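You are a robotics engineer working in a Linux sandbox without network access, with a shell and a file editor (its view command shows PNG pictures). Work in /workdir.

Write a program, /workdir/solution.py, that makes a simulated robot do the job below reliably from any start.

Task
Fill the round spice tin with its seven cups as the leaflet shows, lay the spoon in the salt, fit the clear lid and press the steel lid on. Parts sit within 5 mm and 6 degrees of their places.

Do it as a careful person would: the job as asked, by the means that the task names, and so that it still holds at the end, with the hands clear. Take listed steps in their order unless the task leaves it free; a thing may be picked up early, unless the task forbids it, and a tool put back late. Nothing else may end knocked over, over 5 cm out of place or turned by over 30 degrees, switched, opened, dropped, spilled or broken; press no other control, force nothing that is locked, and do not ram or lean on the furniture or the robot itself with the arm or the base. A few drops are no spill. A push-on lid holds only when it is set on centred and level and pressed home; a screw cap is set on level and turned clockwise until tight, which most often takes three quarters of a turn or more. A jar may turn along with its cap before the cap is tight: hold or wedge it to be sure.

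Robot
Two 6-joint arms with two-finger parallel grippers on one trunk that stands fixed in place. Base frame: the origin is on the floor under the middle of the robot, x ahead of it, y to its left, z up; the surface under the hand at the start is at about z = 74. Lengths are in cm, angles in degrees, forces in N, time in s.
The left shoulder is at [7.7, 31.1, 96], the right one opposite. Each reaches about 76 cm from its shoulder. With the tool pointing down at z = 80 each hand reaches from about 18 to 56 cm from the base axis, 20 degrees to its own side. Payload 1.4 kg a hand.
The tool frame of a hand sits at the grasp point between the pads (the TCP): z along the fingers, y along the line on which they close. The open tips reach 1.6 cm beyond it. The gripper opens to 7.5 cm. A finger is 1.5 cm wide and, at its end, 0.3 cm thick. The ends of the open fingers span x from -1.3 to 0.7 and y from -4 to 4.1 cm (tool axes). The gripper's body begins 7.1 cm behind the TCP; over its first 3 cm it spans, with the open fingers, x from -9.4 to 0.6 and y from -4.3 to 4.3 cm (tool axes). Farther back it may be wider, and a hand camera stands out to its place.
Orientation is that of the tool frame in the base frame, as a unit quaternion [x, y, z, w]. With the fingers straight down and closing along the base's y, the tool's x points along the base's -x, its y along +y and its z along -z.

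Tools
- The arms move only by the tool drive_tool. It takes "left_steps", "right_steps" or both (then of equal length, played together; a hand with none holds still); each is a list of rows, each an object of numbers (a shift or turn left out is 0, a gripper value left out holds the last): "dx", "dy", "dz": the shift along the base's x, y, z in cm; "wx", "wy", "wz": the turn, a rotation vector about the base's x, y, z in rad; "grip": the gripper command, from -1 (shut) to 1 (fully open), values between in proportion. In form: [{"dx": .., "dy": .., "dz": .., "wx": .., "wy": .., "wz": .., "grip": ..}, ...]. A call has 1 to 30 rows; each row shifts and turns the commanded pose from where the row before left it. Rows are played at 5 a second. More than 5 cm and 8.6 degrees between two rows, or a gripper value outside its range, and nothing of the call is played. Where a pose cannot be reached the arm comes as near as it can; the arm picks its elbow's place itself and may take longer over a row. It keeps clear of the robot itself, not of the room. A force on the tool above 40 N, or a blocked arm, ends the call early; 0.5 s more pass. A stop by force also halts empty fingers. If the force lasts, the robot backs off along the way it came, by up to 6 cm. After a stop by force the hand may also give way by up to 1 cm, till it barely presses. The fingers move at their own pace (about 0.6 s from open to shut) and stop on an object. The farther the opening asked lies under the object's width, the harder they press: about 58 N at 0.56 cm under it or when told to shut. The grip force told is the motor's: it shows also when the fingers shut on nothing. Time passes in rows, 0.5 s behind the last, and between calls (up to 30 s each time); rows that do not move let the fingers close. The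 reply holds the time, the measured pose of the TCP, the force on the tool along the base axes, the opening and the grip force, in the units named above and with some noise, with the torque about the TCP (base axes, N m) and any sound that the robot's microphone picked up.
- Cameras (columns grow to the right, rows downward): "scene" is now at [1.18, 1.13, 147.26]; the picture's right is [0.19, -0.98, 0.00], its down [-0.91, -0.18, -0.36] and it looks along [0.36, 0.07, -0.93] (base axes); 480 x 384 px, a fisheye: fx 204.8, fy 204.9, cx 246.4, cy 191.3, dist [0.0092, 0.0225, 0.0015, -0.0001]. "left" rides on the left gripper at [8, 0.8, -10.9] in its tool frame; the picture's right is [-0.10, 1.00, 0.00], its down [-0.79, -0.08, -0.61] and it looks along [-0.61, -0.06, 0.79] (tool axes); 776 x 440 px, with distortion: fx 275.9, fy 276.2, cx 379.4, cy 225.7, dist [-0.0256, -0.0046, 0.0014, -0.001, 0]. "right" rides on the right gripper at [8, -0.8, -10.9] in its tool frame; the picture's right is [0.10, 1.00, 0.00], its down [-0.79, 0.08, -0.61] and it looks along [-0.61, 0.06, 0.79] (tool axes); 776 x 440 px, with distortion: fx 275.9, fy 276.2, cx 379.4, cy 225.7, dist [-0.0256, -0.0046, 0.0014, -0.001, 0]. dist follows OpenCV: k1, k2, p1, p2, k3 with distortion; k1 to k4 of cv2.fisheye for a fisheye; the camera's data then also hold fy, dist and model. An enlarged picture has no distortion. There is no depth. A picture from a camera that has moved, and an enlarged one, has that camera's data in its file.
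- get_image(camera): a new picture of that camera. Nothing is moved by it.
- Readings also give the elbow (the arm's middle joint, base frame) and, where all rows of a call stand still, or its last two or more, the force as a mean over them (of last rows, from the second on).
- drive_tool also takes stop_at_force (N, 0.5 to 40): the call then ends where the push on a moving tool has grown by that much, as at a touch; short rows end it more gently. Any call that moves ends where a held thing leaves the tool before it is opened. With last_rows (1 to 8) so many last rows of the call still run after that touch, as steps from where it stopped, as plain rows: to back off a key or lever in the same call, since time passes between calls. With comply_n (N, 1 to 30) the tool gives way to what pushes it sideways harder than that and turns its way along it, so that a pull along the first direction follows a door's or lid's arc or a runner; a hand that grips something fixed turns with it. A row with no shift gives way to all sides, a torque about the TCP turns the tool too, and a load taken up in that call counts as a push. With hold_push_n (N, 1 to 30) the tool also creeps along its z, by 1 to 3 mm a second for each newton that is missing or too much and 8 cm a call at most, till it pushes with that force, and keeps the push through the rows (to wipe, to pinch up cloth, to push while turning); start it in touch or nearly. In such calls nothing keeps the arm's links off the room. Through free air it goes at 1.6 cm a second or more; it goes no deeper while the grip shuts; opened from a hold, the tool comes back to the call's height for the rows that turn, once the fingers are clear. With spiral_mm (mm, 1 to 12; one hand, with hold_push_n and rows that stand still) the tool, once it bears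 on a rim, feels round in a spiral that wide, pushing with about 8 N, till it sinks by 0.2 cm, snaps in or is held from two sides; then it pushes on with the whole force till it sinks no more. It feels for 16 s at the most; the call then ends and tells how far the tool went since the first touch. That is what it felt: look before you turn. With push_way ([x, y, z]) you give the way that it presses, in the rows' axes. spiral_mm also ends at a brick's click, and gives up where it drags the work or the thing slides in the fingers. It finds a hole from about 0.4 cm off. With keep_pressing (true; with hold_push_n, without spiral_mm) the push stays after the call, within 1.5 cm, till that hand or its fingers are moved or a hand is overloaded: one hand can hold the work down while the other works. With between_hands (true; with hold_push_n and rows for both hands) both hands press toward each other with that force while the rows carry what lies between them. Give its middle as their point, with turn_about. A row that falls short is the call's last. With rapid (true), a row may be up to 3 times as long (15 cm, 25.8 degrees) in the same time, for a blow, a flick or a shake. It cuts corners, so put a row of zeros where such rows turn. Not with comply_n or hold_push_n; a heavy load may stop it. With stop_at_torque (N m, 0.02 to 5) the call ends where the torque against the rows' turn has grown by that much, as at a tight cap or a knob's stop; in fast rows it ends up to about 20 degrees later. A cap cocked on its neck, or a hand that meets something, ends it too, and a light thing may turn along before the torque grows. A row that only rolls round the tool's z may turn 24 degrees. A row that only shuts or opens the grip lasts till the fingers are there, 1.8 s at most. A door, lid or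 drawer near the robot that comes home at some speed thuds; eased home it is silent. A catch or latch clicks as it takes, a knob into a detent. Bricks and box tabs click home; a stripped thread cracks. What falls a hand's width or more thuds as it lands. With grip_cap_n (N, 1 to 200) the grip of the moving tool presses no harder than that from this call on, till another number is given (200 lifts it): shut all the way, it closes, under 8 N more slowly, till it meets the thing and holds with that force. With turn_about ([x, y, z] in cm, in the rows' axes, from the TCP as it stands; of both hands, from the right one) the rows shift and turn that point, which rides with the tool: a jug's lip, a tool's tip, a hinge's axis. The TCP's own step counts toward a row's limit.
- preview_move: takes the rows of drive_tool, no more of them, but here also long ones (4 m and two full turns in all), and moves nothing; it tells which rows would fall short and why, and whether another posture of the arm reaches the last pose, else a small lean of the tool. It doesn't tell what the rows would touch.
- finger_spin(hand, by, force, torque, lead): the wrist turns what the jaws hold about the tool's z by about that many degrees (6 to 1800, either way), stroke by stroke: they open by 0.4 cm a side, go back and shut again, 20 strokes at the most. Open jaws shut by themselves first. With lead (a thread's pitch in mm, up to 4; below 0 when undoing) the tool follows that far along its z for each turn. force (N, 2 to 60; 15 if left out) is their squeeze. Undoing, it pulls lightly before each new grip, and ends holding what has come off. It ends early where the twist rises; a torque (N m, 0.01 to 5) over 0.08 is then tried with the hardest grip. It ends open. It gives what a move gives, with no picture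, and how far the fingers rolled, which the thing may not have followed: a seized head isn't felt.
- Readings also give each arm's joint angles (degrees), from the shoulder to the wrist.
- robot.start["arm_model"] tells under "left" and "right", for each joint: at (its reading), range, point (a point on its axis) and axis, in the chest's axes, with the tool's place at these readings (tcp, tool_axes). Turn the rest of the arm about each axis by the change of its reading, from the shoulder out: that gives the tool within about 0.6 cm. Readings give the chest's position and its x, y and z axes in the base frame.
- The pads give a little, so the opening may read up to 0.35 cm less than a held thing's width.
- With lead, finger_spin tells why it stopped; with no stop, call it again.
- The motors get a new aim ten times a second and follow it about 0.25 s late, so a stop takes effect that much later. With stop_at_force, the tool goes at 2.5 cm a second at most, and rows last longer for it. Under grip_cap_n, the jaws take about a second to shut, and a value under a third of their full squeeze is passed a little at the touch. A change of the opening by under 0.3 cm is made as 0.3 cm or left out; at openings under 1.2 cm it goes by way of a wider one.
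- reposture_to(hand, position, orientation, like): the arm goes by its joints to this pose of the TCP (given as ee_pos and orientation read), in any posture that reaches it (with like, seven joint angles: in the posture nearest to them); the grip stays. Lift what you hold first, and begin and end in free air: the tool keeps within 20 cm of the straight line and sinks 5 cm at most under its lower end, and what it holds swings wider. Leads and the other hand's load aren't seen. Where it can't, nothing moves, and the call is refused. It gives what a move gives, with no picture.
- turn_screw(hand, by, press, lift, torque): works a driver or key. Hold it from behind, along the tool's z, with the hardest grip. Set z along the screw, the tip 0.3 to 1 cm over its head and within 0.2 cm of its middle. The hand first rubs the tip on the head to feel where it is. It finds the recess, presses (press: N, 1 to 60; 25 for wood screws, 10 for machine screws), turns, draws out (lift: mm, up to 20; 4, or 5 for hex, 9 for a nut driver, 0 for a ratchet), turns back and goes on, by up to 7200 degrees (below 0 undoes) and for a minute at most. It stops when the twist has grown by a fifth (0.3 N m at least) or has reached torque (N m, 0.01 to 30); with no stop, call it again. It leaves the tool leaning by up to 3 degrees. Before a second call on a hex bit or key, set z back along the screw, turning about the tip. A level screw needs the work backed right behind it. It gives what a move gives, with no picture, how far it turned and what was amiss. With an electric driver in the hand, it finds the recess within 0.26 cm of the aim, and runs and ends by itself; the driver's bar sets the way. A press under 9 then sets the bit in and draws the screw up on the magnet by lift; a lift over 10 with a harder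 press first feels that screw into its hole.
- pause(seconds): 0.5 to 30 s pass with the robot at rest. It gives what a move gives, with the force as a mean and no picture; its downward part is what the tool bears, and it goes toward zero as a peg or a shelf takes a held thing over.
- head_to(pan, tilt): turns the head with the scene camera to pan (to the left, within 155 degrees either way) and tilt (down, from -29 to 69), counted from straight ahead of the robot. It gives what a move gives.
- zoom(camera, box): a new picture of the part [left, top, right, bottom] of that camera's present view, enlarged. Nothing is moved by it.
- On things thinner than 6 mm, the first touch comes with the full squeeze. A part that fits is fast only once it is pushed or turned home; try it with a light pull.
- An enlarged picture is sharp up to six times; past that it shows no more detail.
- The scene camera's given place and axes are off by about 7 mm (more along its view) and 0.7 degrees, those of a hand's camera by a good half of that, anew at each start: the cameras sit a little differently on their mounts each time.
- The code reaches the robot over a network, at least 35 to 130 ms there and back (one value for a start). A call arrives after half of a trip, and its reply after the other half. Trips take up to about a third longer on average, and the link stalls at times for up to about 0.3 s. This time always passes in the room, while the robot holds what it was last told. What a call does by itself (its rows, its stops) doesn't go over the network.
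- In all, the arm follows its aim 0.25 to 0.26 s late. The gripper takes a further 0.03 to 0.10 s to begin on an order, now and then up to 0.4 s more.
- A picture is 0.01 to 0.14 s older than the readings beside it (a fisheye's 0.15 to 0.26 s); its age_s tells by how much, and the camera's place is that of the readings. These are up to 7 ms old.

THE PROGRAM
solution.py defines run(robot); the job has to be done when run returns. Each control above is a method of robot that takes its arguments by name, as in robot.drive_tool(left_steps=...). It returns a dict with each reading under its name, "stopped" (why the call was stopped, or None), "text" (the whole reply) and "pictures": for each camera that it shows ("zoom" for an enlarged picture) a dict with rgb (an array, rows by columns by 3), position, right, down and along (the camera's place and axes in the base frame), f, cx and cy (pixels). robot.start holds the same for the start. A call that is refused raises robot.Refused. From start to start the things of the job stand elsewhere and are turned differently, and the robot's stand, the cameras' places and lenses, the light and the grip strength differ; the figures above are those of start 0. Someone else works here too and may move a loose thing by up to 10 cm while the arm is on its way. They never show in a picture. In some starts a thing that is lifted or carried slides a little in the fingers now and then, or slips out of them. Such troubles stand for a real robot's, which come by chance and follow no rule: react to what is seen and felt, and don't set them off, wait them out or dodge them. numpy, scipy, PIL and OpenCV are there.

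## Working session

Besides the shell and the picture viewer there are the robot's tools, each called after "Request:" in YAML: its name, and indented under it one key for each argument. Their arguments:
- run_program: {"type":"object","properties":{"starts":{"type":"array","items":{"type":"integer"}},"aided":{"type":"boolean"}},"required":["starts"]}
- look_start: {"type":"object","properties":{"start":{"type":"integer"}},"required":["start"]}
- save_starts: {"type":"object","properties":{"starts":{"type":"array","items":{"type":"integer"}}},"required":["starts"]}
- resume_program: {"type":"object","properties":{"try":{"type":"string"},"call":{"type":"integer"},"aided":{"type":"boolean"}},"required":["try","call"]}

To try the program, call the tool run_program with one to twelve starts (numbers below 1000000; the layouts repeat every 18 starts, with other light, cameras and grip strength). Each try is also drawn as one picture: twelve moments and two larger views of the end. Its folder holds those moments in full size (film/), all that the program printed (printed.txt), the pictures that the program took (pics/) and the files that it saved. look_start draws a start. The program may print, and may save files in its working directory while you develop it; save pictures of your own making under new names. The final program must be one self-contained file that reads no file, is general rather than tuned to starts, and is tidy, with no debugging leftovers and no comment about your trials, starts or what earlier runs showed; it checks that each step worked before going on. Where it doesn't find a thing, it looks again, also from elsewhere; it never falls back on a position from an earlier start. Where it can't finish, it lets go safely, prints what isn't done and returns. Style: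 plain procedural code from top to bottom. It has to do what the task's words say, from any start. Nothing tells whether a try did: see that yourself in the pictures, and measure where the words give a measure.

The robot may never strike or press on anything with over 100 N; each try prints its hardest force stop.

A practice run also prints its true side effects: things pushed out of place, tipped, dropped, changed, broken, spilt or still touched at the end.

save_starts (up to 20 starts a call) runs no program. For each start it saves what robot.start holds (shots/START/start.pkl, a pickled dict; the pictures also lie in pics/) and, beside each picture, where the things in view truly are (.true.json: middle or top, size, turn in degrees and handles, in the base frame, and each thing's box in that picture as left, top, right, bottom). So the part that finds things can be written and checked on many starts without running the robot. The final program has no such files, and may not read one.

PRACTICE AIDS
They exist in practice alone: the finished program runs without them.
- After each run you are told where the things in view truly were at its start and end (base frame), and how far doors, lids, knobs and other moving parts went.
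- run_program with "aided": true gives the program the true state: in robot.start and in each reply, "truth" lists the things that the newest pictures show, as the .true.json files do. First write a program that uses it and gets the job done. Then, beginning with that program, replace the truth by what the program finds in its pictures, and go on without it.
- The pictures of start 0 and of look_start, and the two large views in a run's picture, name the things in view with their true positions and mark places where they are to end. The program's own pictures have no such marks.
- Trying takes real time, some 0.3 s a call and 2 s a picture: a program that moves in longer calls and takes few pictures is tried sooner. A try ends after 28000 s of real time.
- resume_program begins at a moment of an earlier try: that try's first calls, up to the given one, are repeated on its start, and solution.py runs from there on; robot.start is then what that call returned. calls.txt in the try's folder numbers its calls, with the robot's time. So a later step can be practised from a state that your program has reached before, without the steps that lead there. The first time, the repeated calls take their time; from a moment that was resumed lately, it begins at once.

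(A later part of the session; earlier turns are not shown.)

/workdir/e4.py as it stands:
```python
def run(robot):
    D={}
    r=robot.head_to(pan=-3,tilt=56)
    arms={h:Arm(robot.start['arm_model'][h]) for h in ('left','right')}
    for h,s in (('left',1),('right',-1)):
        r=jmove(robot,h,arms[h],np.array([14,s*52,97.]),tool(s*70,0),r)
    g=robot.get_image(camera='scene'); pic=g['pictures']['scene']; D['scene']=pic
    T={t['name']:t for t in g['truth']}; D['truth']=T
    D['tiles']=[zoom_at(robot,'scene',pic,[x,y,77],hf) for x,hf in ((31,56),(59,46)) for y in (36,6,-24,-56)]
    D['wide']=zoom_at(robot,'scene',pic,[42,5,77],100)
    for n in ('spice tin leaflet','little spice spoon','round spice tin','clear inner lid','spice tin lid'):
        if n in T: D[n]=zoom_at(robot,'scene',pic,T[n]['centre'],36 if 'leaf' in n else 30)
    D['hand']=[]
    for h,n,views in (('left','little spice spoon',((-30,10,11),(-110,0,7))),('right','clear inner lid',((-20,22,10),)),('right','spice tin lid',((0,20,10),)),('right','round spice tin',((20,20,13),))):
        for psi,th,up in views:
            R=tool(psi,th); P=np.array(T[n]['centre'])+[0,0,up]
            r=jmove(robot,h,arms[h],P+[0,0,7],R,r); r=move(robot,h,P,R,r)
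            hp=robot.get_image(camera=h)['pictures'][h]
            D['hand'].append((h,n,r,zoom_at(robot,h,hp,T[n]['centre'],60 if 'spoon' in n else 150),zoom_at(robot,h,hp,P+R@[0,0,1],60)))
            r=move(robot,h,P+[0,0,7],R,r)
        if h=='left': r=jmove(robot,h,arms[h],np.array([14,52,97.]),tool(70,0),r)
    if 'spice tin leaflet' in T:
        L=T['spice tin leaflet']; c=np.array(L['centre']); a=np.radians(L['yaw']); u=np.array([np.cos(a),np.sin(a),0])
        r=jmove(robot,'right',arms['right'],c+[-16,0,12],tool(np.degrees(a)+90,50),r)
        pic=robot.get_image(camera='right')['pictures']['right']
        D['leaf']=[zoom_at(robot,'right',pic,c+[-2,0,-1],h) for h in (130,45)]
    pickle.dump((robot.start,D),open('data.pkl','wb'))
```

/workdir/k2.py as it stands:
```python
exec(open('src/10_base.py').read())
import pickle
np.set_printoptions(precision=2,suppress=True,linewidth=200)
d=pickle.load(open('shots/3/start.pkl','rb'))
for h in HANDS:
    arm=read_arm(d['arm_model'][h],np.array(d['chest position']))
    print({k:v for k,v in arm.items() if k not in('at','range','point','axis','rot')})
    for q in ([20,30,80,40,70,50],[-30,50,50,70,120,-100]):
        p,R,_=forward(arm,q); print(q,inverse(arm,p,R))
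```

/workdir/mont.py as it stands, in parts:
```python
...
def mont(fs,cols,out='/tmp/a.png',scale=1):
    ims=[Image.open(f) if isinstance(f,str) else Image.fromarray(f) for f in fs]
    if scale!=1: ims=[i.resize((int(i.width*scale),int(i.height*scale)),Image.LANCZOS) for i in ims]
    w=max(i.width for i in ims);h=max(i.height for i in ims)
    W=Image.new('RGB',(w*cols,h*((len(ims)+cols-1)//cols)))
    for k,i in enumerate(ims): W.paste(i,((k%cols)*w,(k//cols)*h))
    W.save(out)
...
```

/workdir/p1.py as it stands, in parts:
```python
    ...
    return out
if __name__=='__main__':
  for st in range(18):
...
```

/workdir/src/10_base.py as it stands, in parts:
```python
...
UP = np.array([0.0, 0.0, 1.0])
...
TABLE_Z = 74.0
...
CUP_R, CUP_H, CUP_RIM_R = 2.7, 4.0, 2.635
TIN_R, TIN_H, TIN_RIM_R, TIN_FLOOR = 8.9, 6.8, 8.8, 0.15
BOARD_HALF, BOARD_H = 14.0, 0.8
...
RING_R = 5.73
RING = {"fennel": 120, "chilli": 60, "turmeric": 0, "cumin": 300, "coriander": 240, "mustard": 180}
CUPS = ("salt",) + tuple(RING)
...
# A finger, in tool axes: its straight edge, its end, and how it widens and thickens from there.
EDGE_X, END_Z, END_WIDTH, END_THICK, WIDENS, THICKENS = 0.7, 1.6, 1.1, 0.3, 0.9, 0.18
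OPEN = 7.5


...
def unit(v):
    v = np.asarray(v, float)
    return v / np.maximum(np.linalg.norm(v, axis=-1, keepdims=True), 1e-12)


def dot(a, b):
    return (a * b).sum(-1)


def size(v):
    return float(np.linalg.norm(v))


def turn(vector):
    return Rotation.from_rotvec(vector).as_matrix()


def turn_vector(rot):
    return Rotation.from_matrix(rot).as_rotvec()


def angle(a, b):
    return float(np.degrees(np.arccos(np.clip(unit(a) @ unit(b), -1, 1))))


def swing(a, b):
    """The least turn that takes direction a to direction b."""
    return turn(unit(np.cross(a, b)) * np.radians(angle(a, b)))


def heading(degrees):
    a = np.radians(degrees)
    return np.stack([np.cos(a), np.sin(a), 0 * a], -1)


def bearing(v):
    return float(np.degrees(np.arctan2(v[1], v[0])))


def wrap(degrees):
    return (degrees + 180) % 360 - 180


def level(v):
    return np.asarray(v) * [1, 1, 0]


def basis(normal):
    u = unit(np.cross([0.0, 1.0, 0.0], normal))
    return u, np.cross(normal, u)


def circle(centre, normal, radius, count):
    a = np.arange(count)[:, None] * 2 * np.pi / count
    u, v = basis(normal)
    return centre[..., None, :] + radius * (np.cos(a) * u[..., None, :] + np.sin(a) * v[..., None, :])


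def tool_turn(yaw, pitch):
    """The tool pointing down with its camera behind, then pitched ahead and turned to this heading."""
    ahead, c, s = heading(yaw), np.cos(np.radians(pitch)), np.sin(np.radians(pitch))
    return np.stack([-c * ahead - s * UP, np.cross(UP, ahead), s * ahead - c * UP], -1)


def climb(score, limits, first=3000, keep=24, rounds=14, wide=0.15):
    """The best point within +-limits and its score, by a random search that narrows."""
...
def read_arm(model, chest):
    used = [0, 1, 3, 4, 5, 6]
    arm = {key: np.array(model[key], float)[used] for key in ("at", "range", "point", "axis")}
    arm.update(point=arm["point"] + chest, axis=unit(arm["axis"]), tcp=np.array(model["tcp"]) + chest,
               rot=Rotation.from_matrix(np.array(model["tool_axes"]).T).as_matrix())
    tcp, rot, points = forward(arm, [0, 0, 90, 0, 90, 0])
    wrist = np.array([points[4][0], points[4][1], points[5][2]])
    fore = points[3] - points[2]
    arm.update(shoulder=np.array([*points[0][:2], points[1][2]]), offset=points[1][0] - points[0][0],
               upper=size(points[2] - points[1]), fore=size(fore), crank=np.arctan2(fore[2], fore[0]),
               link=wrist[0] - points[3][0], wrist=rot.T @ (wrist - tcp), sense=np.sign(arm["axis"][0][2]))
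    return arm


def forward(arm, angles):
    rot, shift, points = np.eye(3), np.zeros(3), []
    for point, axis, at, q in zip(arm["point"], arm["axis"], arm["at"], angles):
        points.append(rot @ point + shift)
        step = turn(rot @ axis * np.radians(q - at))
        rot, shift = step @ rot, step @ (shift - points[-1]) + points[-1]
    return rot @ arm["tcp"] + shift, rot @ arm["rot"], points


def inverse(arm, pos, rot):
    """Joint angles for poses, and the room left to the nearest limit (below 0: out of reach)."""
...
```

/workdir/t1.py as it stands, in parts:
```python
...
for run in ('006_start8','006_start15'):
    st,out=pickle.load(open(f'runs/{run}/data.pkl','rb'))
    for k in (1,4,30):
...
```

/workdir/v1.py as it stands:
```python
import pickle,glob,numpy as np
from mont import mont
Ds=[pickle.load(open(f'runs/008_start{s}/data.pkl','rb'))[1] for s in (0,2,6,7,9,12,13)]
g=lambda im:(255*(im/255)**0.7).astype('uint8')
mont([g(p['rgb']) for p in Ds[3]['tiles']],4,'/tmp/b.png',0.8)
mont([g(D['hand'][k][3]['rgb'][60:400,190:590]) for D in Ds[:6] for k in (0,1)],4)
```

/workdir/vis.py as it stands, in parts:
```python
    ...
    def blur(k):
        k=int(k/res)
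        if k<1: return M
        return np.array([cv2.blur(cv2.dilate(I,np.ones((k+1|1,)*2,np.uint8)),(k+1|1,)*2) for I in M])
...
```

```bash
cd /workdir && cat > src/20_vision.py <<'EOF'


# ---------------------------------------------------------------- pictures

def camera_axes(picture):
    return Rotation.from_matrix([picture[key] for key in ("right", "down", "along")]).as_matrix()


def tones(rgb):
    """Brightness and two colour differences, on a log scale so that the light matters little."""
    mix = np.float32([[0.33, -1, 0.6], [0.34, 0, -1.2], [0.33, 1, 0.6]])
    return np.log(rgb.astype(np.float32) + 14) @ mix


def new_view(picture, eye, axes):
    return {"rgb": picture["rgb"], "tones": cv2.GaussianBlur(tones(picture["rgb"]), (0, 0), 0.7),
            "eye": eye, "axes": axes, "f": picture["f"], "middle": np.array([picture["cx"], picture["cy"]])}


def project(view, points):
    p = (points - view["eye"]) @ view["axes"].T
    return view["middle"] + view["f"] * p[..., :2] / np.maximum(p[..., 2:], 1e-3)


def in_view(view, px, margin=0):
    return ((px >= margin) & (px <= np.array(view["rgb"].shape[1::-1]) - 1 - margin)).all(-1)


def sample(image, px):
    px = np.clip(px, -1e4, 1e4).astype(np.float32)
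    return cv2.remap(image, px[..., 0], px[..., 1], cv2.INTER_LINEAR, borderMode=cv2.BORDER_REPLICATE)


def zoom_on(w, camera, eye, axes, points):
    """An enlarged picture that holds these points, for a camera at this pose."""
    lens = w["lens"][camera]
    p = (points - eye) @ axes.T
    off = np.maximum(np.linalg.norm(p[:, :2], axis=1), 1e-6)
    theta = np.arctan2(off, p[:, 2])
    spread = theta * (1 + 0.02 * theta ** 2) if camera == "scene" else np.tan(np.minimum(theta, 1.3))
    px = [lens["cx"], lens["cy"]] + lens["f"] * p[:, :2] * (spread / off)[:, None]
    whole = np.array(lens["rgb"].shape[1::-1], float)
    px = np.clip(px, 0, whole)
    half = np.clip((px.max(0) - px.min(0)) / 2, 24, whole / 2)
    half = np.clip(half, half.max() / 1.75, whole / 2)
    middle = np.clip((px.max(0) + px.min(0)) / 2, half, whole - half)
    box = [int(v) for v in np.r_[np.ceil(middle - half), np.floor(middle + half)]]
    return w["robot"].zoom(camera=camera, box=box)["pictures"]["zoom"]


def rectify(view, centre, normal, half, res):
    """What the view shows of a plane, seen square on, and where it shows anything."""
    u, v = basis(normal)
    t = np.arange(-int(half / res), int(half / res) + 1) * res
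    px = project(view, centre + t[None, :, None] * u + t[:, None, None] * v)
    return sample(view["rgb"], px), in_view(view, px)


def shifted(image, by):
    move = np.float32([[1, 0, by[0]], [0, 1, by[1]]])
    return cv2.warpAffine(image, move, image.shape[1::-1], borderMode=cv2.BORDER_REPLICATE)


def line_maps(rgb, known, widths=(3, 5)):
    """For 12 directions, how clearly a thin grey line passes each pixel."""
    image = cv2.GaussianBlur(tones(rgb), (0, 0), 1.0)
    grey = 0.3 + 0.7 * np.exp(-(image[..., 1] ** 2 + image[..., 2] ** 2) / 0.5)
    maps = []
    for across in heading(np.arange(12) * 15.0)[:, :2]:
        along = np.array([-across[1], across[0]])
        line = (image + shifted(image, 2 * along) + shifted(image, -2 * along)) / 3
        ridge = np.sqrt(np.max([np.maximum((line - shifted(line, k * across))
                                           * (line - shifted(line, -k * across)), 0) @ np.ones(3, np.float32)
                                for k in widths], 0))
        maps.append(ridge / (ridge + 0.15) * grey * known)
    return np.float32(maps)


def widened(maps, pixels):
    box = (int(pixels) + 1 | 1,) * 2
    return np.array([cv2.blur(cv2.dilate(m, np.ones(box, np.uint8)), box) for m in maps])


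# ---------------------------------------------------------------- round rims

def new_rim(centre, radius, band=0.12, normal=UP):
    return {"centre": np.array(centre, float), "normal": normal, "radius": radius, "band": band}


def search_rim(view, rim, reach, depth, tilt):
    """The rim's rough pose, within reach in its plane, depth along the line of sight and tilt."""
    centre, normal, radius, eye = rim["centre"], rim["normal"], rim["radius"], view["eye"]
    rng, res = np.random.default_rng(0), rim["band"] / 3
    lines = line_maps(*rectify(view, centre, normal, radius * (1 + tilt / 30) + reach + 0.6, res))
    plane, far, middle = np.array(basis(normal)), size(centre - eye), lines.shape[1] // 2
    limits = np.array([reach, reach, depth, np.radians(tilt), np.radians(tilt)])

    def pose(x):
        place = centre + x[:, :2] @ plane
        return place + x[:, 2:3] * unit(place - eye), unit(normal + x[:, 3:] @ plane)

    def score(x, maps):
        rays = circle(*pose(x), radius, 60) - eye
        p = (eye - centre + rays * ((centre - eye) @ normal / (rays @ normal))[..., None]) @ plane.T / res
        along = np.roll(p, -1, 1) - np.roll(p, 1, 1)
        way = np.round(np.arctan2(along[..., 0], -along[..., 1]) * 12 / np.pi).astype(int) % 12
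        p = np.clip(np.round(p) + middle, 0, 2 * middle).astype(int)
        return maps[way, p[..., 1], p[..., 0]].mean(1) - 0.02 * ((x / limits) ** 2).sum(1)

    slack = max(radius * (np.radians(tilt) + depth / far) / 4, reach / 14)
    x = rng.uniform(-1, 1, (8000, 5)) * limits * [1, 1, 0.7, 0.7, 0.7]
    x = x[np.argsort(-score(x, widened(lines, 2 * slack / res)))[:60]]
    step = np.minimum(limits, slack * np.array([2, 2, 3 * far / radius, 3 / radius, 3 / radius]))
    for part in (1.2, 0.7, 0.4, 0.2):
        maps = widened(lines, max(part * slack / res, 1))
        for _ in range(3):
            y = x[:, None] + rng.normal(size=(len(x), 40, 5)) * step * part / 2
            y[:, 0] = x
            s = score(y.reshape(-1, 5), maps).reshape(len(x), -1)
            x = y[np.arange(len(x)), s.argmax(1)]
        x = x[np.argsort(-s.max(1))[:max(len(x) // 2, 8)]]
    centres, normals = pose(x[:1])
    return dict(rim, centre=centres[0], normal=normals[0])


def trace_rim(view, rim, window, count=120):
    """The middle of the rim's band near each of its expected points, and how clear it is there."""
    px, outer = (project(view, circle(rim["centre"], rim["normal"], rim["radius"] + k, count))
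                 for k in (0, rim["band"] / 2))
    along = unit(np.roll(px, -1, 0) - np.roll(px, 1, 0))
    across = along[:, ::-1] * [1, -1]
    half, offsets = np.abs(dot(outer - px, across)), np.arange(-window, window + 0.01, 0.25)

    def tone(out):
        spots = px[:, None] + (offsets + out[:, None])[..., None] * across[:, None]
        return sum(sample(view["tones"], spots + k * along[:, None]) for k in range(-2, 3)) / 5

    inner, beside = np.maximum(half - 0.9, 0), np.maximum(half + 1, 1.8)
    ridge = np.sqrt(np.maximum((tone(-inner) - tone(-beside)) * (tone(inner) - tone(beside)), 0).sum(-1))
    best = (ridge * np.exp(-0.5 * (offsets / window) ** 2)).argmax(1)
    clear = ridge[np.arange(count), best]
    return px + offsets[best, None] * across, across, in_view(view, px, 4) * clear / (clear + 0.15)


def refine_rim(view, rim, depth, tilt):
    """The rim's exact pose. Its "cover" is the share of it that the picture bears out."""
    plane, sight = np.array(basis(rim["normal"])), unit(rim["centre"] - view["eye"])
    hold = np.array([0.01, 0.01, 1 / depth, 1 / np.radians(tilt), 1 / np.radians(tilt)])

    def moved(x):
        return dict(rim, centre=rim["centre"] + x[:2] @ plane + x[2] * sight,
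                    normal=unit(rim["normal"] + x[3:] @ plane))

    def miss(x):
        fit = moved(x)
        return dot(project(view, circle(fit["centre"], fit["normal"], fit["radius"], len(px))) - px, across)

    x = np.zeros(5)
    for window in (5, 3, 2):
        px, across, clear = trace_rim(view, moved(x), window)
        for _ in range(3):
            error = miss(x)
            weight = clear / np.hypot(1, 4 * error / window)
            slopes = np.array([(miss(x + 1e-4 * e) - error) / 1e-4 for e in np.eye(5)]).T
            x -= np.linalg.lstsq(np.vstack([slopes * weight[:, None], np.diag(hold)]),
                                 np.r_[error * weight, hold * x], rcond=None)[0]
    good = (np.abs(miss(x)) < 0.8) & (clear > 0.3)
    view.setdefault("marks", []).append((px, good))  #DBG
    return dict(moved(x), cover=good.mean(), shown=in_view(view, px, 4).mean())


def fit_rim(view, rim, reach, depth, tilt):
    return refine_rim(view, search_rim(view, rim, reach, depth, tilt), depth, tilt)
EOF
cat > src/30_motion.py <<'EOF'


# ---------------------------------------------------------------- moving

def note(w, reply):
    """Keep what a reply tells of both hands."""
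    for hand in HANDS:
        w[hand].update(pos=np.array(reply[hand + "_ee_pos"]), gap=reply[hand + "_finger_gap"],
                       rot=Rotation.from_quat(reply[hand + "_orientation"]).as_matrix())
    w["reply"] = reply  #DBG
    return reply


def pose_of(arm):
    """Where the tool truly is: its reading, set right by what its camera last saw."""
    return arm["pos"] + arm["offset"], arm["tilt"] @ arm["rot"]


def as_read(arm, pos, rot):
    return pos - arm["offset"], arm["tilt"].T @ rot


def drive(w, arm, path, step=2.5, **options):
    """Lead the tool through poses as they would be read. Tells why it was stopped, if it was."""
    rows, pos, rot = [], arm["pos"], arm["rot"]
    for next_pos, next_rot in path:
        move = np.r_[next_pos - pos, turn_vector(next_rot @ rot.T)]
        count = int(max(size(move[:3]) / step, size(move[3:]) / 0.12)) + 1
        rows += [dict(zip(("dx", "dy", "dz", "wx", "wy", "wz"), (move / count).tolist()))] * count
        pos, rot = next_pos, next_rot
    rows.append({"dx": 0.0})
    for i in range(0, len(rows), 30):
        reply = note(w, w["robot"].drive_tool(**{arm["hand"] + "_steps": rows[i:i + 30]}, **options))
        if reply["stopped"]:
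            dbg("STOPPED", reply["stopped"], reply[arm["hand"] + "_ft_force"])  #DBG
            return reply["stopped"]
    return None


def go(w, arm, pos, rot, within=0.06, **options):
    """Go straight to a pose, and make up for what the soft joints leave short."""
    pos, rot = as_read(arm, pos, rot)
    for _ in range(4):
        stopped = drive(w, arm, [(pos, rot)], **options)
        if stopped or (size(pos - arm["pos"]) < within and size(turn_vector(rot @ arm["rot"].T)) < within / 6):
            break
    dbg("go", _ + 1, pos - arm["pos"], np.degrees(turn_vector(rot @ arm["rot"].T)), w["reply"][arm["hand"] + "_ft_force"])  #DBG
    return stopped


def rise(w, arm, by, **options):
    pos, rot = pose_of(arm)
    return go(w, arm, pos + by * UP, rot, within=1.0, **options)


def within_reach(arm, pos, rot):
    """The position, drawn toward the shoulder as far as the arm needs to reach it with ease."""
    options = pos - np.arange(0, 12, 0.25)[:, None] * unit(level(pos - arm["shoulder"]))
    return options[np.argmax(inverse(arm, options, rot)[1] > 4)]


def yaw_of(rot):
    return bearing(rot[:, 1]) - 90


def travel(w, arm, pos, rot, height=HIGH):
    """Rise clear of everything, swing round the shoulder and come down to a pose."""
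    pos, rot = as_read(arm, pos, rot)
    ends, leans = [], []
    for p, r in ((arm["pos"], arm["rot"]), (pos, rot)):
        out = level(p - arm["shoulder"])
        ends.append([bearing(out), size(out), max(p[2], height), wrap(yaw_of(r) - bearing(out))])
        leans.append(turn(-np.radians(yaw_of(r)) * UP) @ r)
    first, change, lean = np.array(ends[0]), np.diff(ends, axis=0)[0], turn_vector(leans[1] @ leans[0].T)
    count = int(max(abs(change[0]) / 3, abs(change[1]) / 2.3, abs(change[0] + change[3]) / 6.5, size(lean) / 0.1)) + 1
    path = []
    for part in np.linspace(0, 1, count + 1):
        way, out, z, yaw = first + part * change
        r = turn(np.radians(way + yaw) * UP) @ turn(part * lean) @ leans[0]
        path.append((within_reach(arm, level(arm["shoulder"]) + out * heading(way) + z * UP, r), r))
    arm["parked"] = False
    return drive(w, arm, path + [(within_reach(arm, pos, rot), rot)], step=3.0)


def park(w, arm):
    """Take the arm out of the head camera's view."""
    if not arm["parked"]:
        side = np.sign(arm["shoulder"][1])
        arm.update(offset=np.zeros(3), tilt=np.eye(3))
        travel(w, arm, np.array([14, 52 * side, 97]), tool_turn(70 * side, 0))
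        arm["parked"] = True


def set_gap(w, arm, gap, force=GRIP_FORCE):
    rows = [{"grip": float(np.clip(2 * gap / OPEN - 1, -1, 1))}] + [{"dx": 0.0}] * 3
    note(w, w["robot"].drive_tool(**{arm["hand"] + "_steps": rows}, grip_cap_n=force))
    dbg("gap", gap, arm["gap"], w["reply"][arm["hand"] + "_gripper_force"], w["reply"][arm["hand"] + "_ft_force"])  #DBG


# ---------------------------------------------------------------- the hand's camera

def hand_view(w, arm, points):
    """An enlarged picture of these points by the hand's camera."""
    pos, rot = pose_of(arm)
    picture = zoom_on(w, arm["hand"], pos + rot @ arm["eye"], arm["axes"] @ rot.T, points)
    arm["rot"] = camera_axes(picture).T @ arm["axes"]
    arm["pos"] = picture["position"] - arm["rot"] @ arm["eye_as_read"]
    pos, rot = pose_of(arm)
    view = new_view(picture, pos + rot @ arm["eye"], arm["axes"] @ rot.T)
    VIEWS.append(view)  #DBG
    return view


def finger_outline(gap):
    """Points on the edges of both fingertips, in tool axes, and the edges' directions."""
    points, ways = [], []
    for side in (-1, 1):
        corners = np.array([[EDGE_X, gap / 2 + END_THICK + 1.6 * THICKENS, END_Z - 1.6],
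                            [EDGE_X, gap / 2 + END_THICK, END_Z], [EDGE_X, gap / 2, END_Z],
                            [EDGE_X - END_WIDTH, gap / 2, END_Z],
                            [EDGE_X - END_WIDTH - WIDENS, gap / 2, END_Z - 1]]) * [1, side, 1]
        for a, b, count in zip(corners, corners[1:], (10, 6, 6, 6)):
            points += [a + (b - a) * (k + 0.5) / count for k in range(count)]
            ways += [b - a] * count
    return np.array(points), np.array(ways)


def sight_fingers(w, arm):
    """Find where the camera sits on the hand from the outline of the open fingertips."""
    pos, rot = pose_of(arm)
    points, ways = finger_outline(arm["gap"])
    view = hand_view(w, arm, pos + np.r_[points * [1, 1.35, 1] + [1.5, 0, 1], points - [1.5, 0, 1]] @ rot.T)
    view.update(eye=arm["eye_as_read"], axes=arm["axes"], tones=cv2.GaussianBlur(view["tones"], (0, 0), 1.0))
    across = unit(project(view, points + 0.01 * ways) - project(view, points))[:, ::-1] * [2.5, -2.5]
    arm["sightings"].append((view, points, across))

    def score(shifts):
        total = 0
        for seen, outline, out in arm["sightings"]:
            px = project(seen, outline - shifts[:, None])
            step = np.linalg.norm(sample(seen["tones"], px + out) - sample(seen["tones"], px - out), axis=-1)
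            total = total + (step / (step + 0.6)).mean(1)
        return total / len(arm["sightings"])

    shift, fit = climb(score, [1.3, 1.3, 1.3], first=12000)
    arm["eye"] = arm["eye_as_read"] + shift
    view["marks"] = [(project(view, points - shift), np.ones(len(points), bool))]  #DBG
    dbg("fingers", arm["hand"], shift, round(fit, 2))  #DBG


def sight_rim(w, arm, rim, reach, tilt):
    """A rim as the hand's camera sees it, or None."""
    span = np.r_[tuple(circle(rim["centre"] + k * reach * UP, rim["normal"], rim["radius"] + reach + 0.3, 24)
                       for k in (-0.5, 0.5))]
    seen = fit_rim(hand_view(w, arm, span), rim, reach, reach, tilt)
    dbg("rim", rim["radius"], seen["centre"] - rim["centre"], round(angle(seen["normal"], rim["normal"]), 1), "cover %.2f of %.2f" % (seen["cover"], seen["shown"]))  #DBG
    return seen if seen["cover"] > max(0.2, 0.35 * seen["shown"]) else None


def correct(arm, fix, seen, known):
    """Set the hand's pose right: what it saw at one place is at another, and turned by fix."""
    arm["offset"] = known + fix @ (pose_of(arm)[0] - seen) - arm["pos"]
    arm["tilt"] = fix @ arm["tilt"]


def locate(w, arm, rim, reach, tilt):
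    """Tie the hand's pose to a rim whose place is known. Tells whether the rim was seen."""
    for wider in (1, 2):
        seen = sight_rim(w, arm, rim, min(reach * wider, 4.5), min(tilt * wider, 12))
        if seen:
            correct(arm, swing(seen["normal"], rim["normal"]), seen["centre"], rim["centre"])
            return True
    return False


def sight_held(w, arm, held, reach, tilt):
    """The rim of the thing in the fingers, in tool axes, or None."""
    pos, rot = pose_of(arm)
    seen = sight_rim(w, arm, dict(held, centre=pos + rot @ held["centre"], normal=rot @ held["normal"]), reach, tilt)
    if not seen:
        return None
    pos, rot = pose_of(arm)
    return dict(held, centre=(seen["centre"] - pos) @ rot, normal=seen["normal"] @ rot)
EOF
cat > src/40_plan.py <<'EOF'


# ---------------------------------------------------------------- choosing a grip

def hand_points(gap):
    """Points on the outside of the fingers, the gripper's body and its camera, in tool axes."""
    points = [[x, side * (gap / 2 + min(END_THICK + THICKENS * back, 0.8)), END_Z - back]
              for back in (0, 0.45, 0.9, 1.3, 2, 2.7, 3.2, 3.7, 4.4, 5.5, 7, 8.7) for side in (-1, 1)
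              for x in np.linspace(EDGE_X, EDGE_X - END_WIDTH - WIDENS * back, 3 if back < 2 else 5)]
    points += [[x, y, z] for x in (-9.4, -6, -3, 0.6) for y in (-4.3, 0, 4.3) for z in (-7.1, -10)]
    points += [[x, y, z] for x in (7.3, 10.1) for y in (-2, 0, 2) for z in (-13.2, -11.8, -10.4)]
    return np.array(points)


def obstacles(w, but, at):
    """What the hand must miss near a place: (top's centre, inner radius, outer radius, margin)."""
    within = in_tin(w, at)
    things = [(w["tin"]["centre"], TIN_R - 0.18, TIN_R, 0.1 if within else 0.8)]
    things += [(cup["centre"] + CUP_R * size(level(cup["normal"])) * UP, -9, CUP_R,
                0 if within and in_tin(w, cup["centre"]) else 0.6)
               for name, cup in w["cups"].items() if name != but]
    return [thing for thing in things if size(level(thing[0] - at)) < thing[2] + 17]


def in_tin(w, place):
    return size(level(place - w["tin"]["centre"])) < TIN_R


def ease(arm, pos, rot, gap, things):
    """How much room, in cm, each pose leaves to the things and to the ends of the arm's reach."""
    room = np.minimum(inverse(arm, pos, rot)[1], inverse(arm, pos + 5 * UP, rot)[1] + 3)
    result = (room - 8) / 30 - 9 * (room < 1)
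    points = np.float32(pos[room >= 1, None] + hand_points(gap) @ rot[room >= 1].transpose(0, 2, 1))
    clear = np.minimum(result[room >= 1], points[:, -42:, 2].min(1) - TABLE_Z - BOARD_H - 1)
    for top, inner, outer, margin in things:
        out = np.hypot(points[..., 0] - top[0], points[..., 1] - top[1])
        beside, above = np.maximum(out - outer, inner - out), points[..., 2] - top[2]
        away = np.where((beside > 0) & (above > 0), np.hypot(beside, above), np.maximum(beside, above))
        clear = np.minimum(clear, away.min(1) - margin)
    result[room >= 1] = clear
    return result


def grip_point(pitch, inset, depth):
    """The point, in tool axes, that lies depth above the fingers' ends and inset from their straight edge."""
    return np.array([EDGE_X - inset, 0, END_Z]) + depth * UP @ tool_turn(0, pitch)


def best_headings(w, grips, centre, normal, gap, things, yaws=np.arange(-180, 180, 5.0)):
    """For each grip (hand, pitch, point), the heading that suits a place best and the room it leaves."""
    best = []
    for hand, pitch, point in grips:
        rot = swing(UP, normal) @ tool_turn(yaws, pitch)
        room = ease(w[hand], centre - rot @ point, rot, gap, things)
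        askew = np.abs(wrap(yaws - bearing(centre - w[hand]["shoulder"])))
        k = np.argmax(np.minimum(room, 0.8) - askew / 3000)
        best.append((room[k], yaws[k]))
    return np.array(best)


CUP_GRIPS = [(hand, pitch, grip_point(pitch, inset, CUP_GRIP_DEPTH))
             for hand in HANDS for pitch in range(0, 50, 5) for inset in (0.2, 0.5, 0.8)]


def cup_headings(w, name, centre, normal=UP):
    gap = CUP_LET_GO if in_tin(w, centre) else OPEN
    return best_headings(w, CUP_GRIPS, centre, normal, gap, obstacles(w, name, centre))


def best_grip(grips, start, end):
    """The grip that leaves most room at both ends of a move; of equals, a moderate pitch."""
    room = np.minimum(start[:, 0], end[:, 0])
    k = np.argmax(np.minimum(room, 0.6) - [abs(pitch - 15) / 300 for _, pitch, _ in grips])
    return dict(zip(("hand", "pitch", "point"), grips[k]), start=start[k, 1], end=end[k, 1], room=room[k])
EOF
python3 - <<'EOF'
s=open('/workdir/src/10_base.py').read()
s=s.replace("EDGE_X, END_Z, END_WIDTH, END_THICK, WIDENS, THICKENS = 0.7, 1.6, 1.1, 0.3, 0.9, 0.18\nOPEN = 7.5\n",
"""EDGE_X, END_Z, END_WIDTH, END_THICK, WIDENS, THICKENS = 0.7, 1.6, 1.07, 0.3, 0.89, 0.17
OPEN = 7.5

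# How things are handled.
HIGH = 89.0
GRIP_FORCE = 20
CUP_GRIP_DEPTH, CUP_LET_GO = 0.9, 6.0
""")
open('/workdir/src/10_base.py','w').write(s)
EOF
cat > src/05_dbg.txt <<'EOF'
import pickle, time, traceback
np.set_printoptions(precision=2, suppress=True, linewidth=220)
VIEWS = []
LOG = []
WW = {}
def dbg(*a):
    t = WW['w']['reply']['time'] if WW and 'reply' in WW['w'] else 0
    LOG.append('%6.1f v%-3d ' % (t, len(VIEWS)) + ' '.join(('%.2f' % x if isinstance(x, float) else str(x)) for x in a))
def dump():
    open('log.txt', 'w').write('\n'.join(LOG) + '\n')
    out = []
    for v in VIEWS:
        d = {k: x for k, x in v.items() if k not in ('tones', 'rgb')}
        d['jpg'] = cv2.imencode('.jpg', v['rgb'], [cv2.IMWRITE_JPEG_QUALITY, 96, cv2.IMWRITE_JPEG_SAMPLING_FACTOR, cv2.IMWRITE_JPEG_SAMPLING_FACTOR_444])[1]
        out.append(d)
    pickle.dump(out, open('views.pkl', 'wb'))
def run(robot):
    try:
        real_run(robot)
    except BaseException:
        dbg(traceback.format_exc()); print(traceback.format_exc()[-900:])
    dump()
EOF
cat > build.py <<'EOF'
import sys,glob,re
final='--final' in sys.argv
extra=[a for a in sys.argv[1:] if a.endswith('.py')]
s=''.join(open(f).read() for f in sorted(glob.glob('src/*.py')))
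if final:
    s='\n'.join(l for l in s.split('\n') if '#DBG' not in l)
else:
    s+=''.join('\n\n'+open(f).read() for f in extra)
    s=s.replace('def run(robot):','def real_run(robot):')+'\n\n'+open('src/05_dbg.txt').read()
open('lib.py' if '--lib' in sys.argv else 'solution.py','w').write(s)
EOF
cat > show.py <<'EOF'
import sys,pickle,cv2,numpy as np,glob
from mont import mont
def load(run):
    V=pickle.load(open(glob.glob(f'runs/{run}')[-1]+'/views.pkl','rb'))
    for v in V: v['rgb']=cv2.imdecode(v['jpg'],1)
    return V
def draw(v,label='',marks=True,W=640,H=480):
    im=(255*(v['rgb']/255.)**0.7).astype(np.uint8); k=min(W/im.shape[1],H/im.shape[0])
    im=cv2.resize(im,None,fx=k,fy=k,interpolation=cv2.INTER_AREA if k<1 else cv2.INTER_CUBIC)
    if marks:
      for px,good in v.get('marks',[]):
        for p,g in zip(px,good):
            if np.abs(p).max()<5000: cv2.circle(im,tuple(np.round((p+.5)*k-.5).astype(int)),1,(0,255,0) if g else (255,0,255),-1)
    cv2.putText(im,label,(4,16),0,0.6,(255,255,0),2)
    return im
if __name__=='__main__':
    V=load(sys.argv[1]); cols=int(sys.argv[2]); W=1560//cols
    ids=[]
    for a in sys.argv[3:]:
        if a=='n': continue
        ids+=list(range(int(a.split('-')[0]),int(a.split('-')[-1])+1))
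    mont([draw(V[i-1],f'v{i}','n' not in sys.argv,W,int(W*.7)) for i in ids if i<=len(V)],cols)
EOF
mkdir -p old && mv c1.py c2.py e1.py e2.py e3.py e4.py g1.py kin.py t1.py v1.py v2.py p1.py k2.py old/
```

```text
(no output)
```

```bash
cd /workdir && cat > src/60_cups.py <<'EOF'


# ---------------------------------------------------------------- the cups

def off_by(arm, pos, rot):
    """How far the tool is from a pose; a degree counts as 0.08 cm."""
    now_pos, now_rot = pose_of(arm)
    return max(size(pos - now_pos), 0.08 * np.degrees(size(turn_vector(rot @ now_rot.T))))


def steer(w, arm, rim, pos, rot, within):
    """Go to a pose, looking at the rim and correcting till the hand is there."""
    for _ in range(4):
        if go(w, arm, pos, rot) or not locate(w, arm, rim, 1.0, 4):
            return False
        if off_by(arm, pos, rot) < within:
            return True
    return off_by(arm, pos, rot) < 2.5 * within


def take_cup(w, name, grip):
    """Grip a cup by the top of its wall and lift it. Gives its rim in tool axes, or None."""
    arm, cup = w[grip["hand"]], w["cups"][name]
    rot = swing(UP, cup["normal"]) @ tool_turn(grip["start"], grip["pitch"])
    pos = cup["centre"] - rot @ grip["point"]
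    if travel(w, arm, pos + 7 * UP, rot):
        return None
    if len(arm["sightings"]) < 3:
        sight_fingers(w, arm)
    if not (locate(w, arm, cup, 3.0, 8) and steer(w, arm, cup, pos + 2.2 * cup["normal"], rot, 0.2)):
        return None
    if go(w, arm, pos, rot, step=1.0):
        return None
    if grip["pitch"] < 42 and locate(w, arm, cup, 0.5, 3) and off_by(arm, pos, rot) > 0.1:
        go(w, arm, pos, rot)
    set_gap(w, arm, 0)
    truth(w, name + " cup")  #DBG
    if abs(arm["gap"] - 2 * CUP_R) > 0.5:
        set_gap(w, arm, OPEN)
        return None
    rise(w, arm, 2.0, step=1.0)
    truth(w, name + " cup")  #DBG
    travel(w, arm, pos + 7 * UP, tool_turn(grip["start"], grip["pitch"]), height=pos[2] + 7)
    truth(w, name + " cup")  #DBG
    held = sight_held(w, arm, dict(cup, centre=grip["point"], normal=cup["normal"] @ rot), 1.0, 8)
    dbg("held", held and (held["centre"] - grip["point"], held["normal"] - cup["normal"] @ rot), arm["gap"])  #DBG
    return held


def holding_pose(held, centre, yaw, pitch):
    """The tool's pose that has the held rim level at this centre."""
    rot = tool_turn(yaw, pitch)
    rot = swing(rot @ held["normal"], UP) @ rot
    return centre - rot @ held["centre"], rot


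def align_with_ring(w, arm, place, but=None):
    """Set the hand's heading right by the cups of the ring that stand nearest to a place."""
    tin, errors = w["tin"]["centre"], []
    ring = [cup for name, cup in w["cups"].items()
            if name != but and in_tin(w, cup["centre"]) and size(level(cup["centre"] - tin)) > RING_R - 1]
    for cup in sorted(ring, key=lambda cup: size(cup["centre"] - place))[:3]:
        seen = sight_rim(w, arm, cup, 0.6, 2) if len(errors) < 2 else None
        if seen and abs(size(seen["centre"] - tin) - size(cup["centre"] - tin)) < 0.3:
            errors.append(wrap(bearing(cup["centre"] - tin) - bearing(seen["centre"] - tin)))
    dbg("ring yaw", np.array(errors))  #DBG
    if errors:
        correct(arm, turn(np.radians(np.mean(errors)) * UP), tin, tin)


def set_cup_in_tin(w, name, grip, held, place):
    """Lower the held cup into its place in the tin, looking again at each stage."""
    arm, tin = w[grip["hand"]], w["tin"]
    if travel(w, arm, *holding_pose(held, place + 10 * UP, grip["end"], grip["pitch"])):
        return False
    if not locate(w, arm, tin, 3.0, 8):
        return False
    for height, within in ((7.8, 0.3), (4.7, 0.08), (1.2, 0.08)):
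        for attempt in range(5):
            if go(w, arm, *holding_pose(held, place + height * UP, grip["end"], grip["pitch"]), step=1.5):
                return False
            if not locate(w, arm, tin, 1.0, 4):
                return False
            if attempt == 0 and height > 4:
                align_with_ring(w, arm, place, name)
            held = sight_held(w, arm, held, 0.6, 6) or held
            error = off_by(arm, *holding_pose(held, place + height * UP, grip["end"], grip["pitch"]))
            dbg("stage", height, error, "est", pose_of(arm)[0] + pose_of(arm)[1] @ held["centre"] - 2 * UP, "held", held["centre"], held["normal"])  #DBG
            truth(w, name + " cup")  #DBG
            if error < within:
                break
    go(w, arm, *holding_pose(held, place, grip["end"], grip["pitch"]), step=0.5, within=0.1)
    truth(w, name + " cup")  #DBG
    set_gap(w, arm, CUP_LET_GO)
    truth(w, name + " cup")  #DBG
    rise(w, arm, 1.5, step=0.7)
    rise(w, arm, 4)
    set_gap(w, arm, OPEN)
    truth(w, name + " cup")  #DBG
    return True


def place_of(w, name):
    """Where the middle of a cup's rim belongs."""
    middle = w["tin"]["centre"] - (TIN_H - TIN_FLOOR - CUP_H) * UP
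    return middle + RING_R * heading(RING[name]) if name in RING else middle


def truth(w, name):  #DBG
    for t in w["reply"].get("truth", []):  #DBG
        if t["name"] == name: dbg("   truth", name, t["centre"], t["tilt"], t["yaw"])  #DBG


def new_world(robot):
    w = {"robot": robot, "lens": robot.start["pictures"], "cups": {}}
    WW["w"] = w  #DBG
    for hand in HANDS:
        w[hand] = read_arm(robot.start["arm_model"][hand], np.array(robot.start["chest position"]))
    note(w, robot.start)
    for hand in HANDS:
        arm, picture = w[hand], w["lens"][hand]
        eye = (picture["position"] - arm["pos"]) @ arm["rot"]
        arm.update(hand=hand, offset=np.zeros(3), tilt=np.eye(3), parked=False, sightings=[],
                   eye=eye, eye_as_read=eye, axes=camera_axes(picture) @ arm["rot"])
    return w
EOF
sed -i 's/tcp=np.array(model\["tcp"\]) + chest,/home=np.array(model["tcp"]) + chest,/; s/rot=Rotation.from_matrix(np.array(model\["tool_axes"\]).T).as_matrix())/home_rot=Rotation.from_matrix(np.array(model["tool_axes"]).T).as_matrix())/; s/return rot @ arm\["tcp"\] + shift, rot @ arm\["rot"\], points/return rot @ arm["home"] + shift, rot @ arm["home_rot"], points/' src/10_base.py
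cat > x1.py <<'EOF'
def tsurvey(w):
    for h in HANDS: park(w, w[h])
    r = note(w, w['robot'].get_image(camera='scene'))
    T = {t['name']: t for t in r['truth']}
    w['T'] = T
    w['tin'] = new_rim(np.array(T['round spice tin']['centre']) + 3.4 * UP, TIN_RIM_R, 0.15)
    for n in CUPS:
        w['cups'][n] = new_rim(np.array(T[n + ' cup']['centre']) + 2 * UP, CUP_RIM_R)
    dbg('survey', w['tin']['centre'], {n: c['centre'] - place_of(w, n) for n, c in w['cups'].items() if in_tin(w, c['centre'])})

def run(robot):
    w = new_world(robot)
    robot.head_to(pan=-3, tilt=56)
    for name in CUPS:
        tsurvey(w)
        place = place_of(w, name)
        grip = best_grip(CUP_GRIPS, cup_headings(w, name, w['cups'][name]['centre']), cup_headings(w, name, place))
        dbg('====', name, grip, place - 2 * UP)
        held = take_cup(w, name, grip)
        if not held: break
        if not set_cup_in_tin(w, name, grip, held, place): break
    tsurvey(w)
    print(LOG[-1])
EOF
python3 build.py x1.py && python3 -c "import solution"
```

```text
(no output)
```

Request:
run_program:
  starts: [8]
  aided: true

```text
start 8: the program ran to its end; ended at 1 s after 1 calls; force stops 0; side effects: none; picture: runs/009_start8/film.png
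truly, at the start (base frame, cm): round spice tin middle [42.0, -10.3, 77.4], turned -91.0 degrees; salt cup middle [40.0, 12.5, 76.8], turned -90.0 degrees; turmeric cup middle [28.5, 21.2, 76.8], turned 93.0 degrees; chilli cup middle [58.6, 21.7, 76.0], turned -122.0 degrees; fennel cup middle [49.0, 12.5, 76.8], turned -90.0 degrees; mustard cup middle [37.6, 22.9, 76.8], turned 61.0 degrees; coriander cup middle [46.5, 30.6, 76.8], turned -142.0 degrees; cumin cup middle [49.0, 21.5, 76.8], turned -90.0 degrees; little spice spoon middle [30.2, 11.2, 75.2], turned -76.0 degrees; clear inner lid middle [30.6, -53.3, 75.5], turned 88.0 degrees; spice tin lid middle [45.9, -32.3, 76.1], turned 92.0 degrees; square beech board middle [40.0, 21.5, 74.4], turned -90.0 degrees; grey drying mat middle [41.4, -40.9, 74.2], turned -88.0 degrees; spice tin leaflet middle [74.0, -9.1, 87.3], turned -99.0 degrees
truly, at the end (base frame, cm): round spice tin middle [42.0, -10.3, 77.4], turned -91.0 degrees; salt cup middle [40.0, 12.5, 76.8], turned -90.0 degrees; turmeric cup middle [28.5, 21.2, 76.8], turned 93.0 degrees; chilli cup middle [58.6, 21.7, 76.0], turned -122.0 degrees; fennel cup middle [49.0, 12.5, 76.8], turned -90.0 degrees; mustard cup middle [37.6, 22.9, 76.8], turned 61.0 degrees; coriander cup middle [46.5, 30.6, 76.8], turned -142.0 degrees; cumin cup middle [49.0, 21.5, 76.8], turned -90.0 degrees; little spice spoon middle [30.2, 11.2, 75.2], turned -76.0 degrees; clear inner lid middle [30.6, -53.3, 75.5], turned 88.0 degrees; spice tin lid middle [45.9, -32.3, 76.1], turned 92.0 degrees; square beech board middle [40.0, 21.5, 74.4], turned -90.0 degrees; grey drying mat middle [41.4, -40.9, 74.2], turned -88.0 degrees; spice tin leaflet middle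 [74.0, -9.1, 87.3], turned -99.0 degrees
9, in tsurvey
    for h in HANDS: park(w, w[h])
                    ~~~~^^^^^^^^^
  File "solution.py", line 423, in park
    travel(w, arm, np.array([14, 52 * side, 97]), tool_turn(70 * side, 0))
    ~~~~~~^^^^^^^^^^^^^^^^^^^^^^^^^^^^^^^^^^^^^^^^^^^^^^^^^^^^^^^^^^^^^^^^
  File "solution.py", line 413, in travel
    path.append((within_reach(arm, level(arm["shoulder"]) + out * heading(way) + z * UP, r), r))
                 ~~~~~~~~~~~~^^^^^^^^^^^^^^^^^^^^^^^^^^^^^^^^^^^^^^^^^^^^^^^^^^^^^^^^^^^^^^
  File "solution.py", line 392, in within_reach
    return options[np.argmax(inverse(arm, options, rot)[1] > 4)]
                             ~~~~~~~^^^^^^^^^^^^^^^^^^^
  File "solution.py", line 147, in inverse
    x = dot(wrist, out) - arm["offset"] - arm["link"] * np.cos(dip)
        ~~~~~~~~~~~~~~~~^~~~~~~~~~~~~~~
ValueError: operands could not be broadcast together with shapes (48,) (3,)
```

```bash
cd /workdir && sed -i 's/offset=points\[1\]\[0\] - points\[0\]\[0\]/stand_off=points[1][0] - points[0][0]/; s/dot(wrist, out) - arm\["offset"\]/dot(wrist, out) - arm["stand_off"]/' src/10_base.py && python3 build.py x1.py
```

```text
(no output)
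```

Request:
run_program:
  starts: [8]
  aided: true

```text
start 8: the program ran to its end; ended at 14 s after 5 calls; force stops 0; side effects: none; picture: runs/010_start8/film.png
truly, at the start (base frame, cm): round spice tin middle [42.0, -10.3, 77.4], turned -91.0 degrees; salt cup middle [40.0, 12.5, 76.8], turned -90.0 degrees; turmeric cup middle [28.5, 21.2, 76.8], turned 93.0 degrees; chilli cup middle [58.6, 21.7, 76.0], turned -122.0 degrees; fennel cup middle [49.0, 12.5, 76.8], turned -90.0 degrees; mustard cup middle [37.6, 22.9, 76.8], turned 61.0 degrees; coriander cup middle [46.5, 30.6, 76.8], turned -142.0 degrees; cumin cup middle [49.0, 21.5, 76.8], turned -90.0 degrees; little spice spoon middle [30.2, 11.2, 75.2], turned -76.0 degrees; clear inner lid middle [30.6, -53.3, 75.5], turned 88.0 degrees; spice tin lid middle [45.9, -32.3, 76.1], turned 92.0 degrees; square beech board middle [40.0, 21.5, 74.4], turned -90.0 degrees; grey drying mat middle [41.4, -40.9, 74.2], turned -88.0 degrees; spice tin leaflet middle [74.0, -9.1, 87.3], turned -99.0 degrees
truly, at the end (base frame, cm): round spice tin middle [42.0, -10.3, 77.4], turned -91.0 degrees; salt cup middle [40.0, 12.5, 76.8], turned -90.0 degrees; turmeric cup middle [28.5, 21.2, 76.8], turned 93.0 degrees; chilli cup middle [58.6, 21.7, 76.0], turned -122.0 degrees; fennel cup middle [49.0, 12.5, 76.8], turned -90.0 degrees; mustard cup middle [37.6, 22.9, 76.8], turned 61.0 degrees; coriander cup middle [46.5, 30.6, 76.8], turned -142.0 degrees; cumin cup middle [49.0, 21.5, 76.8], turned -90.0 degrees; little spice spoon middle [30.2, 11.2, 75.2], turned -76.0 degrees; clear inner lid middle [30.6, -53.3, 75.5], turned 88.0 degrees; spice tin lid middle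 [45.9, -32.3, 76.1], turned 92.0 degrees; grey drying mat middle [41.4, -40.9, 74.2], turned -88.0 degrees
Traceback (most recent call last):
  File "solution.py", line 761, in run
    real_run(robot)
    ~~~~~~~~^^^^^^^
  File "solution.py", line 732, in real_run
    tsurvey(w)
    ~~~~~~~^^^
  File "solution.py", line 720, in tsurvey
    r = note(w, w['robot'].get_image(camera='scene'))
  File "solution.py", line 341, in note
    w[hand].update(pos=np.array(reply[hand + "_ee_pos"]), gap=reply[hand + "_finger_gap"],
                                ~~~~~^^^^^^^^^^^^^^^^^^
KeyError: 'left_ee_pos'
```

```bash
cd /workdir && sed -i "s/r = note(w, w\['robot'\].get_image(camera='scene'))/r = w['robot'].get_image(camera='scene')/" x1.py && python3 build.py x1.py
```

```text
(no output)
```

Request:
run_program:
  starts: [8]
  aided: true

```text
start 8: the program ran to its end; ended at 247 s after 227 calls; force stops 0; side effects: chilli cup is still touched; picture: runs/011_start8/film.png
truly, at the start (base frame, cm): round spice tin middle [42.0, -10.3, 77.4], turned -91.0 degrees; salt cup middle [40.0, 12.5, 76.8], turned -90.0 degrees; turmeric cup middle [28.5, 21.2, 76.8], turned 93.0 degrees; chilli cup middle [58.6, 21.7, 76.0], turned -122.0 degrees; fennel cup middle [49.0, 12.5, 76.8], turned -90.0 degrees; mustard cup middle [37.6, 22.9, 76.8], turned 61.0 degrees; coriander cup middle [46.5, 30.6, 76.8], turned -142.0 degrees; cumin cup middle [49.0, 21.5, 76.8], turned -90.0 degrees; little spice spoon middle [30.2, 11.2, 75.2], turned -76.0 degrees; clear inner lid middle [30.6, -53.3, 75.5], turned 88.0 degrees; spice tin lid middle [45.9, -32.3, 76.1], turned 92.0 degrees; square beech board middle [40.0, 21.5, 74.4], turned -90.0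 degrees; grey drying mat middle [41.4, -40.9, 74.2], turned -88.0 degrees; spice tin leaflet middle [74.0, -9.1, 87.3], turned -99.0 degrees
truly, at the end (base frame, cm): round spice tin middle [41.4, -9.6, 77.4], turned -92.0 degrees; salt cup middle [41.8, -10.0, 76.3], turned -115.0 degrees; turmeric cup middle [28.5, 21.2, 76.8], turned 93.0 degrees; chilli cup middle [13.3, 52.8, 94.5], turned -38.0 degrees; fennel cup middle [38.8, -4.6, 76.3], turned -133.0 degrees; mustard cup middle [37.6, 22.9, 76.8], turned 61.0 degrees; coriander cup middle [46.5, 30.6, 76.8], turned -142.0 degrees; cumin cup middle [49.0, 21.5, 76.8], turned -90.0 degrees; little spice spoon middle [30.2, 11.2, 75.2], turned -76.0 degrees; clear inner lid middle [30.6, -53.3, 75.5], turned 88.0 degrees; spice tin lid middle [45.9, -32.3, 76.1], turned 92.0 degrees; grey drying mat middle [41.4, -40.9, 74.2], turned -88.0 degrees
 247.3 v69  survey [41.4 -9.6 80.8] {'salt': array([ 0.4 , -0.4 ,  0.15]), 'fennel': array([0.27, 0.04, 0.15])}
```

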